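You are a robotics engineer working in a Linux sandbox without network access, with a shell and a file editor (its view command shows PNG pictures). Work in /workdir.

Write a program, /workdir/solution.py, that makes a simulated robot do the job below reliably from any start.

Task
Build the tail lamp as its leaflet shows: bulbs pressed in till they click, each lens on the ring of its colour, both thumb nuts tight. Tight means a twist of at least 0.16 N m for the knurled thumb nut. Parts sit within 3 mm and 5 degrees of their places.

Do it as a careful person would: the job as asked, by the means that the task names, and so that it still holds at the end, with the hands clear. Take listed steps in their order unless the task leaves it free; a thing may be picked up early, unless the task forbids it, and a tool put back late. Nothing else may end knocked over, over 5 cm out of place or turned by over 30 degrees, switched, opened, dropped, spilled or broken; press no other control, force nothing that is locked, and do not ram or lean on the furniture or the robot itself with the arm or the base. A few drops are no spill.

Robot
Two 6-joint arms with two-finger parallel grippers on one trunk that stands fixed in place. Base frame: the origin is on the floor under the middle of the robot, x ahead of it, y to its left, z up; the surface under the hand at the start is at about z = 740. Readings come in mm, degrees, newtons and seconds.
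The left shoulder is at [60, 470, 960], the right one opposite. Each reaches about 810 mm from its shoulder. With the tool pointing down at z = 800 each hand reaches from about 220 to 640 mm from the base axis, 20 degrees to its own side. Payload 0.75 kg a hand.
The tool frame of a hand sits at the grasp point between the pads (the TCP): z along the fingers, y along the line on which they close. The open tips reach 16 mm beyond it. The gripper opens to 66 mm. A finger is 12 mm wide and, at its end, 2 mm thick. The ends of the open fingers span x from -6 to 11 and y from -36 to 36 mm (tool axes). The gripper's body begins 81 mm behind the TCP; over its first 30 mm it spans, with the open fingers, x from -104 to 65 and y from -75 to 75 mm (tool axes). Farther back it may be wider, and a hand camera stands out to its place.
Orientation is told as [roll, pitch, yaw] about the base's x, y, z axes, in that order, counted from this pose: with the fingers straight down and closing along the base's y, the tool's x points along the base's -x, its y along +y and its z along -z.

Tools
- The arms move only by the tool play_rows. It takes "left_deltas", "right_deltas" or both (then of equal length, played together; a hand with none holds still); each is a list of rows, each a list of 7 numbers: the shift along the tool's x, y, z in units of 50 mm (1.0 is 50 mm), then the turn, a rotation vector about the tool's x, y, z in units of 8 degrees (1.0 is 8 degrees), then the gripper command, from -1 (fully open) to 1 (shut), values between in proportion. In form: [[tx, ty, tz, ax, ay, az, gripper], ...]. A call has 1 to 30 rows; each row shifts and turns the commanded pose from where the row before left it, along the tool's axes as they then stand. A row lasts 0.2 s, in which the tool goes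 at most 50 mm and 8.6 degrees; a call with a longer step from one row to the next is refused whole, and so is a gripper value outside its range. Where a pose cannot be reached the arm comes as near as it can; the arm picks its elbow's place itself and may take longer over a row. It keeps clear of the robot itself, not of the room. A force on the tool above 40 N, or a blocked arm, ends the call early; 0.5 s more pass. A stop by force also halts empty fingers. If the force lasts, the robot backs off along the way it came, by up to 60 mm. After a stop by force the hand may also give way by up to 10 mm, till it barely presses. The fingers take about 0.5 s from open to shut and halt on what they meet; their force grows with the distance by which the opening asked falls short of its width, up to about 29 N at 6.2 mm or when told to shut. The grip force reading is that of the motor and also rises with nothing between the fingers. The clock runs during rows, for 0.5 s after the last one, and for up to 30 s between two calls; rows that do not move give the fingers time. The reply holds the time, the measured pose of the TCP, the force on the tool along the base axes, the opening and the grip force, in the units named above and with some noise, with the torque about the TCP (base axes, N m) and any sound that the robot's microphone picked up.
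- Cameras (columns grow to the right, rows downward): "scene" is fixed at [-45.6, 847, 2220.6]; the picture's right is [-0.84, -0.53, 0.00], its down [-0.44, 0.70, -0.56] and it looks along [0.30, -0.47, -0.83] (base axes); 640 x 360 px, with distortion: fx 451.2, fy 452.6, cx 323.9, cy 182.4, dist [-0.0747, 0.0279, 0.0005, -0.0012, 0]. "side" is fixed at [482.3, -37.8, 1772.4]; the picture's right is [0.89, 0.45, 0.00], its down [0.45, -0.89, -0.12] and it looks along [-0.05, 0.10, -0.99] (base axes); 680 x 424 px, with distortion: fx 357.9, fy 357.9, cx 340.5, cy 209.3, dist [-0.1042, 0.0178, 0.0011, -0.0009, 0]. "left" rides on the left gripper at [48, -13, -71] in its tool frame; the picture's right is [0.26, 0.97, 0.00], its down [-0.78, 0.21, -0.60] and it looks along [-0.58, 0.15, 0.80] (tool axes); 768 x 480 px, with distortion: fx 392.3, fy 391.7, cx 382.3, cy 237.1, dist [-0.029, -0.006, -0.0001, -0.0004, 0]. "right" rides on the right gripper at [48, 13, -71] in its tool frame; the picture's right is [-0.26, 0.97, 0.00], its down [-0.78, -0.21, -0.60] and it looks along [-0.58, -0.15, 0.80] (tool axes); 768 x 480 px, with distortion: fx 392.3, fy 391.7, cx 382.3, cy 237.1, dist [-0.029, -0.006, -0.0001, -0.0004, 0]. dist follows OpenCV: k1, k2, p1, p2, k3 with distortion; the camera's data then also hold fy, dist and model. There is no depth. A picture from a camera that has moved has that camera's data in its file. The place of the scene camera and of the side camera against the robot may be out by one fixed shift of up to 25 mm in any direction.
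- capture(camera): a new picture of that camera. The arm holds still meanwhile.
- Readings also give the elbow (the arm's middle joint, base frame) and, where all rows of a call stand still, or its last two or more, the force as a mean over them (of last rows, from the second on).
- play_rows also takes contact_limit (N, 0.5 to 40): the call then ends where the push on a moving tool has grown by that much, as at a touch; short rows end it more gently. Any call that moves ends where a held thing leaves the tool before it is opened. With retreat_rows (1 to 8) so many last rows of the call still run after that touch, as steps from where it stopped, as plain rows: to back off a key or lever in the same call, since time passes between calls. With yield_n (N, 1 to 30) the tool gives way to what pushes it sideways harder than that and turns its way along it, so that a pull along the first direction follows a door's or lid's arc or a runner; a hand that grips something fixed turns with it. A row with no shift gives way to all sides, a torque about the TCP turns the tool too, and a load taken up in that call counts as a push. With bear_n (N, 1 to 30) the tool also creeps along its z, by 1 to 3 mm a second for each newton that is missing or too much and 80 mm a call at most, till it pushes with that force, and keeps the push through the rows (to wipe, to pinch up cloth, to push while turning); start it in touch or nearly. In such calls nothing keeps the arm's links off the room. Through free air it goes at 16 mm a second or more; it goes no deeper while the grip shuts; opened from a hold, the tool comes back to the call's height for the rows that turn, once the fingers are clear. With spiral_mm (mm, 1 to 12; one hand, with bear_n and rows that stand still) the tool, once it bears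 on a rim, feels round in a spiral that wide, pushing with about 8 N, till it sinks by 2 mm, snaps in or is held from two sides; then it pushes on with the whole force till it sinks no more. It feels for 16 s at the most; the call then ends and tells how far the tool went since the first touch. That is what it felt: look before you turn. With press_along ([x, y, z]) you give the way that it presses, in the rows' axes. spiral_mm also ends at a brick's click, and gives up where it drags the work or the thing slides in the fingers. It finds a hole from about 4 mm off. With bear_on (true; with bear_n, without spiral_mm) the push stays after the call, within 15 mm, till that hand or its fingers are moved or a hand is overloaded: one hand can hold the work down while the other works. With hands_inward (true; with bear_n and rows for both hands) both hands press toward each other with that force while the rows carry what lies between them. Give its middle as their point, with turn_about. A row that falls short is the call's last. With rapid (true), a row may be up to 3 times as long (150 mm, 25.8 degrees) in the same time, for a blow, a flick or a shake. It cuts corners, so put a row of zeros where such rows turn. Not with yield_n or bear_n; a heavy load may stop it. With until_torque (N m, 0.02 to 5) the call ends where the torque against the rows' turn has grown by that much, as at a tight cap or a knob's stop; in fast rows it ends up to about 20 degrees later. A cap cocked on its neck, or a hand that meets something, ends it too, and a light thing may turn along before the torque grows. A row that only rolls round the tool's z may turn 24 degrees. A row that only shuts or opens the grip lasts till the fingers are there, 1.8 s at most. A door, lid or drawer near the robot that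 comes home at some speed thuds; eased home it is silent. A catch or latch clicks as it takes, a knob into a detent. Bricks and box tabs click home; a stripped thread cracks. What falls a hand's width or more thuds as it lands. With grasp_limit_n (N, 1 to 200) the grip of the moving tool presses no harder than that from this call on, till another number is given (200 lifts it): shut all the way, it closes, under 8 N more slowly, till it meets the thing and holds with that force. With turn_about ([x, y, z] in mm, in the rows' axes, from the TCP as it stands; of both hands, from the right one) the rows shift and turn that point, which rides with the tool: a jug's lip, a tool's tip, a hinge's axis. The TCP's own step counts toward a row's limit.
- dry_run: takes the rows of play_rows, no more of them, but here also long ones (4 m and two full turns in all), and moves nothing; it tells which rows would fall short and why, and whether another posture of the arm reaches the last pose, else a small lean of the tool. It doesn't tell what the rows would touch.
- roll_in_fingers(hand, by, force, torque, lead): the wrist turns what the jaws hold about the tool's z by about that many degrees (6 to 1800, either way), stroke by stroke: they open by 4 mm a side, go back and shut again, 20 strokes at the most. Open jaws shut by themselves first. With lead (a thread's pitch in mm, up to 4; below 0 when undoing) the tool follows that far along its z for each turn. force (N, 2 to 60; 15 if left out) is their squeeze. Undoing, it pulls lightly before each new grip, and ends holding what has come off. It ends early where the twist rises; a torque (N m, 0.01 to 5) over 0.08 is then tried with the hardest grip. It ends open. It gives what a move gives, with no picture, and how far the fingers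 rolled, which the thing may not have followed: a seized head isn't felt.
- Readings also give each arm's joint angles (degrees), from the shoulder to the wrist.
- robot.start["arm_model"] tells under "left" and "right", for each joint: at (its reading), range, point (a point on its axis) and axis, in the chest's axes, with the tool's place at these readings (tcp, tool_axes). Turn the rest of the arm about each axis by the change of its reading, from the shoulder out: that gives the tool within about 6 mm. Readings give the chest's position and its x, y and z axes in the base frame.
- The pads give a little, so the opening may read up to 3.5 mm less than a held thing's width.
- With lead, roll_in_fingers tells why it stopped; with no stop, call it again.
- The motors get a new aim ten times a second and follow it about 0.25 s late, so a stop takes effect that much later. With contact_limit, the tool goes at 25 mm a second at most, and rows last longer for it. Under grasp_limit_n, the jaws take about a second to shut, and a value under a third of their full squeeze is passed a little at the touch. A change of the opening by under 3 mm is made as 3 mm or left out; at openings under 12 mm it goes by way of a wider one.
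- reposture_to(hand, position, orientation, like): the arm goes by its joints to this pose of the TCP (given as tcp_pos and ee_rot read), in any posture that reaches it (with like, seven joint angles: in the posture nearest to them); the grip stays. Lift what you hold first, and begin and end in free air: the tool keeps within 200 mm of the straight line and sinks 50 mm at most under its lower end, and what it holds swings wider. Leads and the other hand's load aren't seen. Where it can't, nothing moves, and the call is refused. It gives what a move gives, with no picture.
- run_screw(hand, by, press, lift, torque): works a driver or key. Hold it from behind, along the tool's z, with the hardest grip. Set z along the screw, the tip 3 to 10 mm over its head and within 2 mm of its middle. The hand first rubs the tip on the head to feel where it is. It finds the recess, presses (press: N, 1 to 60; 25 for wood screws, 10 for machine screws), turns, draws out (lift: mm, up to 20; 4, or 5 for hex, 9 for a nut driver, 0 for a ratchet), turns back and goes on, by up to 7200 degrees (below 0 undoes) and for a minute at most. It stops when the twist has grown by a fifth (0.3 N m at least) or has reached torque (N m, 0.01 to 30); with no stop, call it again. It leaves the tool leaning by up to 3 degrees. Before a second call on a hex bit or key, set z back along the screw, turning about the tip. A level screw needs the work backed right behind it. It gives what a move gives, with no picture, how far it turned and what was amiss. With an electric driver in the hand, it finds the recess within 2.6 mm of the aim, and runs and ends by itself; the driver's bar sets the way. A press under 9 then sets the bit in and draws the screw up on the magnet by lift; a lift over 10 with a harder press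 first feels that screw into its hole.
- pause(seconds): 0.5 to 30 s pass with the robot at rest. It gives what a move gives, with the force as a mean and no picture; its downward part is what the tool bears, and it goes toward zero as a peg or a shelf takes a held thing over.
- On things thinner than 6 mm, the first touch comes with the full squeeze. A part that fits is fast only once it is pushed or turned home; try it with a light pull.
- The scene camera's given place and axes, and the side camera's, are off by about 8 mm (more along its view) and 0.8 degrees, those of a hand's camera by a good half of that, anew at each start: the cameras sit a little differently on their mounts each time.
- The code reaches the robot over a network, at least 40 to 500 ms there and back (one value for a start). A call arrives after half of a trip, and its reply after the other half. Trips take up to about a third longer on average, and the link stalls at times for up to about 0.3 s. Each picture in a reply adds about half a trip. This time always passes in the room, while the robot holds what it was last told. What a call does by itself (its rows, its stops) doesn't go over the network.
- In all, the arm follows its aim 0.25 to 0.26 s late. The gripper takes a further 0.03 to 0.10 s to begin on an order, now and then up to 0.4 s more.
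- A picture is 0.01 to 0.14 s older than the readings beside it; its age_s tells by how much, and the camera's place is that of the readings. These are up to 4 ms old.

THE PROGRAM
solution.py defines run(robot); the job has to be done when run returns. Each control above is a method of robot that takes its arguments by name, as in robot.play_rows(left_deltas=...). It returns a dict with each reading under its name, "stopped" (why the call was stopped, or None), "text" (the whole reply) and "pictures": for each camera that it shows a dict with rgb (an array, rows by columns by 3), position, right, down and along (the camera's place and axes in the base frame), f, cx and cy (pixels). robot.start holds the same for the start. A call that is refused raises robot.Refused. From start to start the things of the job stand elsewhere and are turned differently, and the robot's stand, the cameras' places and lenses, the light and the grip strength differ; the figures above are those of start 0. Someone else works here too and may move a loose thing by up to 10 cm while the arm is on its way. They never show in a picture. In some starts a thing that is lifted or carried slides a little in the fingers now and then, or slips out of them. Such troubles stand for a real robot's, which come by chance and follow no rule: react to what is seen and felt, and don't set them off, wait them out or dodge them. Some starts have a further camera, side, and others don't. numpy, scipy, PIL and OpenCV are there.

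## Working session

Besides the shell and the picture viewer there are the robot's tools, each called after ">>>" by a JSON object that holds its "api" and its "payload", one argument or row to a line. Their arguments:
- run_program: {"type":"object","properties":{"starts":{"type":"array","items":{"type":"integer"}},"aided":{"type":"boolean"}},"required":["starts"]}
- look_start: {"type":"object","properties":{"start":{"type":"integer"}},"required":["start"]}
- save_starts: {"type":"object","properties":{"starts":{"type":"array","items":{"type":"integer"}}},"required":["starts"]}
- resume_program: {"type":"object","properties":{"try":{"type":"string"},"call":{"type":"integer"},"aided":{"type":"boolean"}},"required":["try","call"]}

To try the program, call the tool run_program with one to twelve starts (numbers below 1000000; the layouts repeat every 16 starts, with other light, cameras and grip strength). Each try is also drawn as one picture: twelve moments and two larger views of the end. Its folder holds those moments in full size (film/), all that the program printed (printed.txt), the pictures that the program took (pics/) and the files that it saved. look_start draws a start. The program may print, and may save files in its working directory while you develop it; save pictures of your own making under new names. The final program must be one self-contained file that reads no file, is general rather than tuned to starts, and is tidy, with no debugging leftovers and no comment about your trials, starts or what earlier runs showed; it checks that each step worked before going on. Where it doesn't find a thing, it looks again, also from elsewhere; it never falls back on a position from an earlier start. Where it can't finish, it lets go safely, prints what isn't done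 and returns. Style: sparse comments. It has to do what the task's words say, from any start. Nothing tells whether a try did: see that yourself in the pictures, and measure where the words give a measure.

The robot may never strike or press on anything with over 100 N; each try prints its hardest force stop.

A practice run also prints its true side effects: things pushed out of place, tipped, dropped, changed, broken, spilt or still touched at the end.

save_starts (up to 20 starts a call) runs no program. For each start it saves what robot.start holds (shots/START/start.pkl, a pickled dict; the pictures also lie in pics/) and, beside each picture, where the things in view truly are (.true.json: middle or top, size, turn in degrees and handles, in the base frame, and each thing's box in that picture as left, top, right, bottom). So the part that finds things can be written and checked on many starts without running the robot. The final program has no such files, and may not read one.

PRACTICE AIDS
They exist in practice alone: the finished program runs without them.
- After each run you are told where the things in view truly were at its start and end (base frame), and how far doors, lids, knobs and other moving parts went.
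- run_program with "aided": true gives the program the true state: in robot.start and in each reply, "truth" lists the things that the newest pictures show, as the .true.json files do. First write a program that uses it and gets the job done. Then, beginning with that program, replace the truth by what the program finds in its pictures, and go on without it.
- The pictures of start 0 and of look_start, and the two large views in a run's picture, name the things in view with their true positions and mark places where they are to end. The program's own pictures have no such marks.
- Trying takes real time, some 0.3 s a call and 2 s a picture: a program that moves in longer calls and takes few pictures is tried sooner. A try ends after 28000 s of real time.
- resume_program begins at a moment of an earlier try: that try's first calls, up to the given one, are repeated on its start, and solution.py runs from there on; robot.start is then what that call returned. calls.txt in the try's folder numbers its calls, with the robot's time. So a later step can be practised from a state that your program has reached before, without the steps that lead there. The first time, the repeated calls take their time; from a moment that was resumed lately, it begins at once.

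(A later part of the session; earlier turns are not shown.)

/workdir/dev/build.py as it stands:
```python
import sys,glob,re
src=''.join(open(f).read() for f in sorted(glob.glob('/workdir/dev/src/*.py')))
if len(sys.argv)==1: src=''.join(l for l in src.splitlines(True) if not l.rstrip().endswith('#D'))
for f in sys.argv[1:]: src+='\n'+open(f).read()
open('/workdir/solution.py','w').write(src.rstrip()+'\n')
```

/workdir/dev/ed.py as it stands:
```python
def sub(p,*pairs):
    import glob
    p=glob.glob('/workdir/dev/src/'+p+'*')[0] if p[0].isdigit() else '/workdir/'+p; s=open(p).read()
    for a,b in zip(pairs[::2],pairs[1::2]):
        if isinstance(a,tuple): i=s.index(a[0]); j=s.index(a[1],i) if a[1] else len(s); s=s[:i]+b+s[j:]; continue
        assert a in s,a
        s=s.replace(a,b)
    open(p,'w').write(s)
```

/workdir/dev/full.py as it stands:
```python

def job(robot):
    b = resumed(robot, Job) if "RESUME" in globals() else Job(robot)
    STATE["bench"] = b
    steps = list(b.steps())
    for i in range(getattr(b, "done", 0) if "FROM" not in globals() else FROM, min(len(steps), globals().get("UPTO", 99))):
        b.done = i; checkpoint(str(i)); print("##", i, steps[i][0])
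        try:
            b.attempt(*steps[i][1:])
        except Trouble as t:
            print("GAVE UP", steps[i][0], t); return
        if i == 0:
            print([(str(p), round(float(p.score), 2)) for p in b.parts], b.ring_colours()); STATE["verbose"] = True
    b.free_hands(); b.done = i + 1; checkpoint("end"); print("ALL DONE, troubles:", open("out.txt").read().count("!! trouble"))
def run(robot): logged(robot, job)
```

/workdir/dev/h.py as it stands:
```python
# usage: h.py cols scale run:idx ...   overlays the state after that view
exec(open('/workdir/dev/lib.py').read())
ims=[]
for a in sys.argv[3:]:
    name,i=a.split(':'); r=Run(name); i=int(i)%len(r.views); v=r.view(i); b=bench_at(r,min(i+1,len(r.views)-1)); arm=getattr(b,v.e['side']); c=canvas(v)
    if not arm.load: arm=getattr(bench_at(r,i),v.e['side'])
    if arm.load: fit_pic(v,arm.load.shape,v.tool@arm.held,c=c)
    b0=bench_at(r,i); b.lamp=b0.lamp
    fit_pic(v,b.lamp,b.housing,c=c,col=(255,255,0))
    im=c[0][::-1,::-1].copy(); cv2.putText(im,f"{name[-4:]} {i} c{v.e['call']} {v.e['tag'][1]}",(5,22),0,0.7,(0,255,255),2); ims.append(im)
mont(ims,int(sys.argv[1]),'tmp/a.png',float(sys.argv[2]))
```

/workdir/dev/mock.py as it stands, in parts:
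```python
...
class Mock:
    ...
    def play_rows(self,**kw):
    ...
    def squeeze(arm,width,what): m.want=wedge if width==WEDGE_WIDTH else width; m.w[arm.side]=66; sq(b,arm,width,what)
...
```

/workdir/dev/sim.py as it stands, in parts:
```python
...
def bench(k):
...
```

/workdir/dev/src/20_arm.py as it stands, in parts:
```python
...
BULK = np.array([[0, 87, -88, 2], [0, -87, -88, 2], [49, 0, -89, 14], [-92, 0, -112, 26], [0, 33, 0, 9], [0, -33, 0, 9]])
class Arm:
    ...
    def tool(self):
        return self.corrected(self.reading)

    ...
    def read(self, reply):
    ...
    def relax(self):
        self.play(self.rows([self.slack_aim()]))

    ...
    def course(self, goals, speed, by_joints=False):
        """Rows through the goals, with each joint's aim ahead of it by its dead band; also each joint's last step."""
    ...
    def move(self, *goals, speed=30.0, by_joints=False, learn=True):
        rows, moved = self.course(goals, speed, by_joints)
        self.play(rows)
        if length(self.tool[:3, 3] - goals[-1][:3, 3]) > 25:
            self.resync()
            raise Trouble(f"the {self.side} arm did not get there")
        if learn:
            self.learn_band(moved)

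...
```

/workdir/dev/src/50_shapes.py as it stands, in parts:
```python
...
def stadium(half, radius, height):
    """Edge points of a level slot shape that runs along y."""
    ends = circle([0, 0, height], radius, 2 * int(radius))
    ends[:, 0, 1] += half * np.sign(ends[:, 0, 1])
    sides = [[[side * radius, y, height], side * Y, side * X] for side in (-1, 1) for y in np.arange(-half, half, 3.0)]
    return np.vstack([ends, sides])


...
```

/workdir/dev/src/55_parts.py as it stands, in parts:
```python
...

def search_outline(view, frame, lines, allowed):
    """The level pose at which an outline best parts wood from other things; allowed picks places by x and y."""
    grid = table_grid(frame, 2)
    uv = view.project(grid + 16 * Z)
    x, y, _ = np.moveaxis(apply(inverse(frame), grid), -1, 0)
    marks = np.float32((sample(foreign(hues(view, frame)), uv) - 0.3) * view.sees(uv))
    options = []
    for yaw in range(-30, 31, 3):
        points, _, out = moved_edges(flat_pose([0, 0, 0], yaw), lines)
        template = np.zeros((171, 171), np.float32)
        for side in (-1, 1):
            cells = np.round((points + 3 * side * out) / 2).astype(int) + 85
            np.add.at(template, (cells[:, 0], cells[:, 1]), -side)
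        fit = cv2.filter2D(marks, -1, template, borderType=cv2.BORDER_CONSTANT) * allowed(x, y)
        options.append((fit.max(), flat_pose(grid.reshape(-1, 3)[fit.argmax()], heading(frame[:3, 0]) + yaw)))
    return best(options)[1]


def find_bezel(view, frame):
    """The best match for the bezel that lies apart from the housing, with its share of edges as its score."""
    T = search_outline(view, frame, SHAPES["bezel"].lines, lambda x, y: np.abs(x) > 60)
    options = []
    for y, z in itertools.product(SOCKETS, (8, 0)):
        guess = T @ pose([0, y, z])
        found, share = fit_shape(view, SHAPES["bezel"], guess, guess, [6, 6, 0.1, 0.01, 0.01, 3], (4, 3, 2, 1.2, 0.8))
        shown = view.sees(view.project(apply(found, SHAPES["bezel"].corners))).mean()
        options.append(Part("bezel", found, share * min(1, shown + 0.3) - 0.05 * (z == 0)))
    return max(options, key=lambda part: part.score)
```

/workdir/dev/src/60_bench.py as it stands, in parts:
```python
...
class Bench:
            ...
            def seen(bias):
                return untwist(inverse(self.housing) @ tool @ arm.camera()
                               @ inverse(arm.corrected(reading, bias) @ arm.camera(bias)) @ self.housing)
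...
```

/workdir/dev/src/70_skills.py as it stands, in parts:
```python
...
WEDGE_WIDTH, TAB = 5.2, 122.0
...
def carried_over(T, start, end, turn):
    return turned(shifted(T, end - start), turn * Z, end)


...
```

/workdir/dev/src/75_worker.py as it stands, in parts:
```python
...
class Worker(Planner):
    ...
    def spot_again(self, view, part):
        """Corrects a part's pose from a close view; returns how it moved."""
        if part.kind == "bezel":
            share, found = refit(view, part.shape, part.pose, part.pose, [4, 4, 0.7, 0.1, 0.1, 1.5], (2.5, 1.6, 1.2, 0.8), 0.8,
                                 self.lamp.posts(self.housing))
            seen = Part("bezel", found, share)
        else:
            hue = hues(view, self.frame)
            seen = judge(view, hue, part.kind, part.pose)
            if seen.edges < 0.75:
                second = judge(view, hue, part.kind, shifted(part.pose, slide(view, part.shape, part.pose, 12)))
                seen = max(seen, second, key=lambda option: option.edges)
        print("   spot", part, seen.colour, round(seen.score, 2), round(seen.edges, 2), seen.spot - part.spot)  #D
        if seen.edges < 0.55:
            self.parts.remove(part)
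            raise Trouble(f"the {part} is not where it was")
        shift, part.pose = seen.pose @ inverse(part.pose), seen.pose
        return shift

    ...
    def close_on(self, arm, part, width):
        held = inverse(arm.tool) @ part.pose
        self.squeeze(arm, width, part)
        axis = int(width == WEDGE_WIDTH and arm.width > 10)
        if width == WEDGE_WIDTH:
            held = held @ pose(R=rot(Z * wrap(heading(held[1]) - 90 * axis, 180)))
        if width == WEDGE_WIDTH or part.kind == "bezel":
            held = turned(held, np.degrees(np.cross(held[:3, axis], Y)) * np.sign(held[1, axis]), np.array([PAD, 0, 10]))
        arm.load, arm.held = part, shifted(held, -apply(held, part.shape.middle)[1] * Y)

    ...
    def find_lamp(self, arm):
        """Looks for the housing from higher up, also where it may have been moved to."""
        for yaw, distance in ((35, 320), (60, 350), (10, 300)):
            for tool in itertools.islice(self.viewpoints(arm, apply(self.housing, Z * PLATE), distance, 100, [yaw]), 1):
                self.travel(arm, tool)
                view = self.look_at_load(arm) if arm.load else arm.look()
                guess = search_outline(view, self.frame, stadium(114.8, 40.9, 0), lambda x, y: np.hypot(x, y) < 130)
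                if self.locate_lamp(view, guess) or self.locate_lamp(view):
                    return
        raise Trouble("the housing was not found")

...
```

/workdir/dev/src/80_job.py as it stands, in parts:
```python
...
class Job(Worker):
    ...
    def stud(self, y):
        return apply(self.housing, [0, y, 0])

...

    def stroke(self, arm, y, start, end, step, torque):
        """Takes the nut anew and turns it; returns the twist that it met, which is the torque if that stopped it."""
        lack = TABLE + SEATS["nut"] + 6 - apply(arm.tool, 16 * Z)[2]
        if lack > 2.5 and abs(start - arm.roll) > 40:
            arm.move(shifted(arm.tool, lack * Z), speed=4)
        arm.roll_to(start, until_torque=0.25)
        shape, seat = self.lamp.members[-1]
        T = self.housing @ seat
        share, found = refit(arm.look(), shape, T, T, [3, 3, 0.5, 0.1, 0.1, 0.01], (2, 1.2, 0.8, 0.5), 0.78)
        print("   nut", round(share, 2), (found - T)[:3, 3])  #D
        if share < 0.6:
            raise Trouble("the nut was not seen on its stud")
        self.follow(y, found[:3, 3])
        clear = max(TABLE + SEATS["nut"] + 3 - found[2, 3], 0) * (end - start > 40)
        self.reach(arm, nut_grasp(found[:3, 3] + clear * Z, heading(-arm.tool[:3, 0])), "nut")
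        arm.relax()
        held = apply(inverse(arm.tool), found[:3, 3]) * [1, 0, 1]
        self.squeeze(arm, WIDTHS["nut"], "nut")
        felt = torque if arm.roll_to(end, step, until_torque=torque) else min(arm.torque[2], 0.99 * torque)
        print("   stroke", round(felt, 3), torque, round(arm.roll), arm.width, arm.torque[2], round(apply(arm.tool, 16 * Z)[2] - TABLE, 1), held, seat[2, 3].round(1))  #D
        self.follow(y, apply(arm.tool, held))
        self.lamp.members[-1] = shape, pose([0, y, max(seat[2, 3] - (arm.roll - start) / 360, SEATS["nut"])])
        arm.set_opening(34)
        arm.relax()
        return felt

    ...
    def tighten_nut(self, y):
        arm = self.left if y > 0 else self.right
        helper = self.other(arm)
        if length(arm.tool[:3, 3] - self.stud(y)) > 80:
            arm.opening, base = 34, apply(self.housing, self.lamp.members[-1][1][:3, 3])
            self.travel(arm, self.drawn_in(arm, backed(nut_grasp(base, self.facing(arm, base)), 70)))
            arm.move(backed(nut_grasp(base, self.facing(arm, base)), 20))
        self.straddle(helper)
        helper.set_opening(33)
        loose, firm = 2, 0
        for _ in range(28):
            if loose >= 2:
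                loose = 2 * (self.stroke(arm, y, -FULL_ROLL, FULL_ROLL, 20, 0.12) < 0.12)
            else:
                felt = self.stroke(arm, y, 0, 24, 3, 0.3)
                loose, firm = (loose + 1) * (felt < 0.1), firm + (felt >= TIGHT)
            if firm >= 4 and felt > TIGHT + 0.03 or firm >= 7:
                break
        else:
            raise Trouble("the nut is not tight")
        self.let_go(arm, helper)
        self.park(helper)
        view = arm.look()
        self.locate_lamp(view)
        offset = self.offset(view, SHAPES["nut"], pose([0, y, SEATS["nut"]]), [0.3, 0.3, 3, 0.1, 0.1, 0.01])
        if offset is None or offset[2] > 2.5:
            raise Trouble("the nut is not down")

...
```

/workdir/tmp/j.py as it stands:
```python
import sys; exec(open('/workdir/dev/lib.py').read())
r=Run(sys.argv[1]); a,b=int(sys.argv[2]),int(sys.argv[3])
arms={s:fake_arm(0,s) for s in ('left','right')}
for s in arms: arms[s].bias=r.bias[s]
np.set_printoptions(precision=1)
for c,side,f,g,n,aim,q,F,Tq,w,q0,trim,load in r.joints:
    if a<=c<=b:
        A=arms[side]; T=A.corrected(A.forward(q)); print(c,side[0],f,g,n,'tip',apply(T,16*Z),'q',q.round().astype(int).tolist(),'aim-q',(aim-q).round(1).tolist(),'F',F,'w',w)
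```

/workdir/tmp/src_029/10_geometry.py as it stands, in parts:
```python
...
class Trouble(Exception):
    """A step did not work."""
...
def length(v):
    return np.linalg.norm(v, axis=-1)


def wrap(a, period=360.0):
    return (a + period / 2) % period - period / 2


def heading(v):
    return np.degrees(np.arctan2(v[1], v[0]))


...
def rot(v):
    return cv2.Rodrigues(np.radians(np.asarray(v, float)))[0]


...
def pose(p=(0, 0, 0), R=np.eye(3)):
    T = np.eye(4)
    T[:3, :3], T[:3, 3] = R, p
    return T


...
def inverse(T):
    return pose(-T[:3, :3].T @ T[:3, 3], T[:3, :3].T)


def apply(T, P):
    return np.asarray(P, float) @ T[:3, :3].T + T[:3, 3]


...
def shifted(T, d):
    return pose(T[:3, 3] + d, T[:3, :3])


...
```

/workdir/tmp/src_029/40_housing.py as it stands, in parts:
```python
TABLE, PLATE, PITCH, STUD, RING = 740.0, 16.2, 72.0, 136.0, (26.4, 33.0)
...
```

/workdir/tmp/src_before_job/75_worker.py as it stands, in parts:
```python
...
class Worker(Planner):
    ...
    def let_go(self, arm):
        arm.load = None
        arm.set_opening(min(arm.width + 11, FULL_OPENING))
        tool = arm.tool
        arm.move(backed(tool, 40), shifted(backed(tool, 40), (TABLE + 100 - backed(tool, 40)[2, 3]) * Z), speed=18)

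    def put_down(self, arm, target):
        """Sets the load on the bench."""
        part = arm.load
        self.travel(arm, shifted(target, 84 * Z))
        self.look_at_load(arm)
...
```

View /workdir/tmp/a.png

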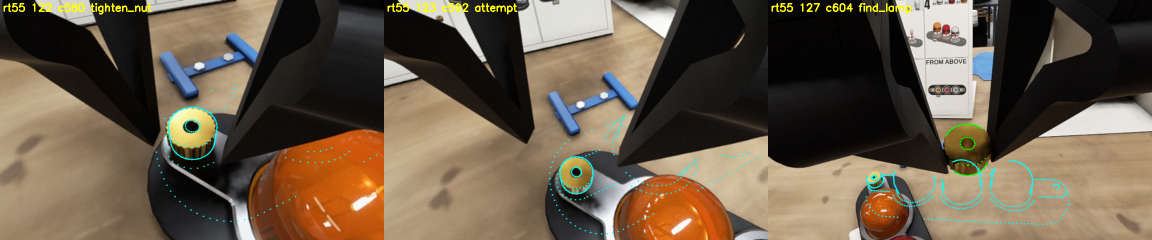

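```bash
cd /workdir && grep "checkpoint 12" runs/031_start55/out.txt; python tmp/j.py 031_start55 440 580 | tr -d ',' | grep "squeeze\| r \|roll_to" | sed 's/ q \[[^]]*\]//; s/aim-q \[[^]]*\]//' | awk '{$3="";print}' | cut -c1-90 | head -42;  python dev/h.py 4 0.4 029_start55:{106,107,109,111,112,113,114,116}
```

```text
== checkpoint 12 call 427 view 106 clock 710.7
440 l  stroke 18 tip [403.5 173.5 776.3] F [ 1.4 0.2 -0.6] w 21.6
443 l  stroke 16 tip [402.7 175.7 776.3] F [-0.3 0.1 -1. ] w 33.6
450 l  squeeze 3 tip [404.2 176.6 774. ] F [ 0.4 -1. -0.3] w 21.6
451 l  stroke 18 tip [405.5 179.8 773.9] F [0.8 0.9 0. ] w 21.6
454 l  stroke 16 tip [404.8 180.5 774. ] F [ 0.3 -0.9 -1. ] w 33.6
461 l  squeeze 3 tip [407.6 180.7 774.4] F [ 2.9 -2.2 -0.4] w 21.6
462 l  stroke 18 tip [408.4 182.8 774.3] F [-0.4 0.3 -0.3] w 21.6
465 l  stroke 16 tip [407.5 183.4 774. ] F [-0.8 0.1 -1.6] w 33.6
469 l  squeeze 3 tip [408.7 185.1 773.8] F [ 0.8 -0.7 -0.2] w 21.6
470 l  stroke 18 tip [410.1 187.2 772.9] F [ 1.5 -1.8 2.2] w 21.6
473 l  stroke 16 tip [407.9 187.1 772.5] F [ 1.1 -0.8 -1.7] w 33.6
477 l  squeeze 3 tip [410.7 189.1 772.5] F [-0.9 0.1 -0.3] w 21.9
478 l  stroke 18 tip [411.4 191.3 771.8] F [-1.3 1.2 -0.4] w 21.9
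481 l  stroke 16 tip [411. 192.2 771.6] F [ 0. -0.7 -1.1] w 33.9
487 l  squeeze 3 tip [412.6 192.8 772.3] F [-0.5 -0.2 -0.2] w 21.9
488 l  stroke 18 tip [414. 194.7 772.3] F [1.8 0.5 0. ] w 21.9
491 l  stroke 16 tip [414.2 194.9 772.3] F [-0.9 1.2 -0.3] w 33.9
495 l  squeeze 3 tip [415.7 195.3 773.2] F [-1.8 1.2 -0.3] w 21.6
499 l  stroke 2 tip [415.4 196.9 773. ] F [0.1 0.3 0.9] w 33.6
506 l  squeeze 3 tip [416.5 196.3 769.7] F [-0.8 1.2 0.2] w 21.6
507 l  stroke 10 tip [417.2 197.3 769.6] F [ 0.8 -0.9 0.7] w 21.6
510 l  stroke 3 tip [415.3 195. 769.6] F [-1.7 1.3 -1.5] w 33.6
517 l  squeeze 3 tip [418.2 197.5 769.7] F [ 0.5 -0.1 -0.3] w 21.9
518 l  stroke 10 tip [418.6 197.5 769.7] F [ 1.5 -2.6 -0.8] w 21.6
521 l  stroke 3 tip [418.3 198.1 769.7] F [-1. 0.8 -1.4] w 33.6
530 l  squeeze 3 tip [420. 198.2 771.2] F [-0.7 0.4 -0.5] w 21.9
531 l  stroke 9 tip [420.6 198.8 771.4] F [ 0. 0.3 -0.5] w 21.6
534 l  stroke 3 tip [421.2 198.8 771.4] F [ 0.2 0.8 -0.5] w 33.6
541 l  squeeze 3 tip [423.1 199.1 771.3] F [-0.5 0.6 0.2] w 21.9
542 l  stroke 10 tip [424.2 200. 771.2] F [-0.6 1.7 -0.2] w 21.9
545 l  stroke 3 tip [425.3 197.8 771.4] F [-0.2 -0.5 -0.9] w 33.9
551 l  squeeze 3 tip [425.7 200.7 770.2] F [-1.5 1.1 -0. ] w 21.6
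552 l  stroke 9 tip [426.6 201.2 770.4] F [0.5 0.6 0.6] w 21.6
555 l  stroke 3 tip [426.4 200.6 770.3] F [ 0.6 -0.7 -0.6] w 33.6
559 l  squeeze 3 tip [427. 203.2 770. ] F [ 0.9 -0.5 0.2] w 21.9
560 l  stroke 10 tip [428. 202.9 770.2] F [ 0.3 -1.2 -0.2] w 21.9
563 l  stroke 3 tip [428.6 202.7 770.2] F [-0.6 0. 0.4] w 33.9
567 l  squeeze 3 tip [429.3 203.1 770.5] F [-1.8 0.9 -0.4] w 21.9
568 l  stroke 9 tip [430.6 203. 770.5] F [ 1.3 -1. 0.5] w 21.6
571 l  stroke 3 tip [431.4 203. 770.5] F [-0.3 -0.4 -0.1] w 33.6
575 l  squeeze 3 tip [431.1 203.8 769.7] F [-0.6 -0.2 -0.2] w 21.9
576 l  stroke 10 tip [431.2 202.7 769.7] F [ 0.5 -1.1 0.3] w 21.6Traceback (most recent call last):
  File "/workdir/dev/h.py", line 5, in <module>
    name,i=a.split(':'); r=Run(name); i=int(i)%len(r.views); v=r.view(i); b=bench_at(r,min(i+1,len(r.views)-1)); arm=getattr(b,v.e['side']); c=canvas(v)
                           ~~~^^^^^^
  File "<string>", line 24, in __init__
IndexError: list index out of range
```

View /workdir/tmp/a.png

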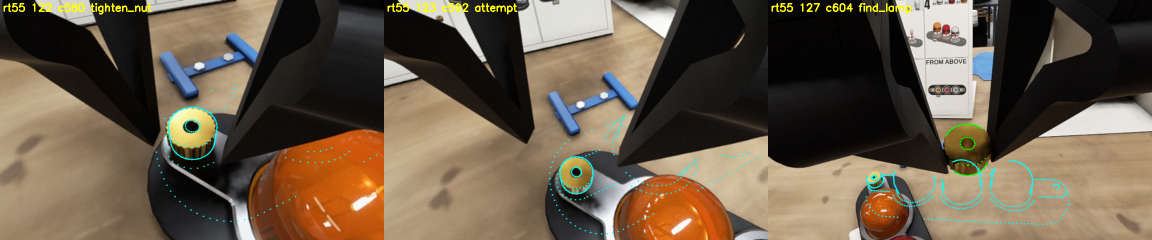

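```bash
cd /workdir && cat > tmp/e.py <<'E'
exec(open('/workdir/dev/ed.py').read())
sub('75',
'''        shift, part.pose = seen.pose @ inverse(part.pose), seen.pose
''','''        axis = 2 if part.kind == "bulb" else 0
        shift = carried_over(pose(), part.spot, seen.spot, heading(seen.pose[:3, axis]) - heading(part.pose[:3, axis]))
        part.pose = seen.pose
''',
'returns how it moved."""','returns how it moved over the bench."""',
('        held = inverse(arm.tool) @ part.pose\n','        if width == WEDGE_WIDTH or part.kind'),
'''        tool = arm.tool
        self.squeeze(arm, width, part)
        axis = int(width == WEDGE_WIDTH and arm.width > 10)
        if width == WEDGE_WIDTH:
            part.pose = part.pose @ pose(R=rot(Z * wrap(heading(tool[:3, 1] @ part.pose[:3, :3]) - 90 * axis, 180)))
        held = inverse(tool) @ part.pose
''',
'stadium(114.8, 40.9, 0), lambda x, y: np.hypot(x, y) < 130)','stadium(114.8, 40.9, 0), 75, lambda x, y: np.hypot(x, y) < 160)')
sub('55','def search_outline(view, frame, lines, allowed):','def search_outline(view, frame, lines, turn, allowed):','range(-30, 31, 3)','range(-turn, turn + 1, 3)',
'SHAPES["bezel"].lines, lambda','SHAPES["bezel"].lines, 30, lambda')
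sub('20','''        rows, moved = self.course(goals, speed, by_joints)
''','''        if min(np.min(apply(goal, BULK[:, :3])[:, 2]) for goal in goals) < TABLE - 6:
            raise Trouble(f"the {self.side} hand would meet the bench")
        rows, moved = self.course(goals, speed, by_joints)
''')
sub('80',
'def stroke(self, arm, y, start, end, step, torque):','def stroke(self, arm, y, anchor, start, end, step, torque):',
'''        felt = torque if arm''','''        drift = (apply(arm.tool, held) - anchor) * [1, 1, 0]
        if length(drift) > 5:
            arm.move(shifted(arm.tool, -drift), speed=3, learn=False)
            arm.relax()
            print("   drift", drift, (apply(arm.tool, held) - anchor)[:2], arm.width)  #D
        felt = torque if arm''',
'loose, firm = 2, 0','anchor, loose, firm = self.stud(y), 2, 0',
'self.stroke(arm, y, ','self.stroke(arm, y, anchor, ',
'"""Takes the nut anew and turns it; returns','"""Takes the nut anew, keeps it near the anchor and turns it; returns')
E
python tmp/e.py; python dev/mock.py; cat > solution.py <<'E'
def run(robot):
    r=robot.play_rows(right_deltas=[[0,0,-0.3,0,0,0,0]]*3)
    print([l for l in r['text'].split('\n') if not l.startswith(('left','chest'))])
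    print(robot.dry_run(right_deltas=[[0,0,-0.3,0,0,0,0]]*3)['text'][:500])
    try:
        r=robot.reposture_to(hand='right',position=[320,0,950],orientation=[0,0,40]); print(r['text'][:200],r['right_tcp_pos'])
    except robot.Refused as e: print('refused',e)
E
```

```text
1 19 ; 2 36 ; 3 51 ; 4 86 ; 5 113 ; 6 140 ; 7 158 ; 8 177 ; 9 194 ; 10 222 ; 11 244 ; 12 328 ; 13 344 ; 14 428 ; 15 428 ; ok
4 47 ; 5 74 ; 6 101 ; ok
```

>>> {"api": "resume_program", "payload": {
  "try": "031_start59",
  "call": 165
}}

```text
start 59: the program ran to its end; ended at 232 s after 3 calls; force stops 0; side effects: none; picture: runs/032_start59/film.png
truly, at the start (base frame, mm): tail lamp housing middle [411.0, 54.0, 757.0], turned -96.0 degrees; lamp reflector middle [471.0, 355.0, 750.0], turned -10.0 degrees; orange lens middle [464.0, -172.0, 765.0], turned 90.0 degrees; lamp reflector middle [285.0, 376.0, 750.0], turned -150.0 degrees; red lens middle [284.0, -109.0, 765.0], turned -104.0 degrees; lamp reflector middle [515.0, 263.0, 750.0], turned -77.0 degrees; white lens middle [407.0, -279.0, 765.0], turned 56.0 degrees; chrome bezel middle [522.0, 35.0, 752.0], turned -95.0 degrees; wedge bulb middle [310.0, 20.0, 750.0], turned -87.0 degrees; wedge bulb middle [365.0, 246.0, 750.0], turned 178.0 degrees; wedge bulb middle [324.0, 120.0, 750.0], turned 10.0 degrees; knurled thumb nut middle [311.0, 63.0, 747.0], turned -67.0 degrees; knurled thumb nut middle [228.0, -29.0, 747.0], turned -127.0 degrees; tail lamp leaflet middle [715.0, 143.0, 873.0], turned -86.0 degrees
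truly, at the end (base frame, mm): tail lamp housing middle [412.0, 53.0, 757.0], turned -96.0 degrees; lamp reflector middle [412.0, -19.0, 766.0], turned -55.0 degrees; orange lens middle [464.0, -172.0, 765.0], turned 90.0 degrees; lamp reflector middle [419.0, 52.0, 766.0], turned 179.0 degrees; red lens middle [284.0, -109.0, 765.0], turned -104.0 degrees; lamp reflector middle [425.0, 124.0, 766.0], turned -51.0 degrees; white lens middle [407.0, -279.0, 765.0], turned 56.0 degrees; chrome bezel middle [522.0, 35.0, 752.0], turned -95.0 degrees; wedge bulb middle [310.0, 20.0, 750.0], turned -87.0 degrees; wedge bulb middle [365.0, 246.0, 750.0], turned 178.0 degrees; wedge bulb middle [324.0, 120.0, 750.0], turned 10.0 degrees; knurled thumb nut middle [311.0, 63.0, 747.0], turned -67.0 degrees; knurled thumb nut middle [228.0, -29.0, 747.0], turned -127.0 degrees; tail lamp leaflet middle [715.0, 143.0, 873.0], turned -86.0 degrees
truly, parts that move: blue kit box left lid wing turns from 90 (shut) to 0 (open) degrees: 0 at the start, 0 to 0 on the way, 0 at the end
['clock: 230.4', 'right_tcp_pos: [301.8, 43.5, 783.2]', 'right_ee_rot: [-41.5, 1.7, 90.2]', 'right_force: [0.8, 0.4, 0.6]', 'right_ft_torque: [-0.04, 0.02, -0.11]', 'right_width: 33.0', 'right_grasp_force: 0.0', 'right_joint angles: [78.1, 53.0, 0.0, 69.3, -48.8, 60.1, 13.6]', 'right_elbow: [116.9, -200.0, 1092.9]', "right hand out of reach, approached as far as the arm can: row 1 (row 1: the arm would meet the robot's body; short by 15.0 mm and 0.0 degrees)", "right joints allow a turn about the tool's z of: [0.0, 0.0]"]
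right hand would fall short: row 1, 2, 3 (row 1: the arm would meet the robot's body; short by 15.0 mm and 0.0 degrees; no clear posture reaches the last pose from here; it does with the tool turned by [0.0, 15.0, 0.0] degrees about the base axes)
clock: 232.2
left_tcp_pos: [291.0, 394.1, 1011.4]
left_ee_rot: [1.1, -0.7, -20.5]
left_force: [2.9, -1.7, 0.2]
left_ft_torque: [-0.06, -0.06, 0.02]
left_width: 59.8
left_grasp_force: 0.1
left_joint an [318.4, -2.9, 925.3]
```

```bash
cd /workdir && python dev/build.py dev/log.py dev/full.py; rm -rf runs/032_* runs/026_*/pics runs/027_*/pics runs/028_*/pics; df -h /workdir | tail -1; cat runs/031_*/out.txt | grep "   dip" | tr -d '[]' | awk '{n++; r=sqrt($2*$2+$3*$3); s+=r; if(r>1)k++; h+=$4} END{print n, s/n, k/n, h/n}'
```

```text
/dev/vda        252G  3.4G   78G   5% /
146 0.838423 0.294521 -2.07582
```

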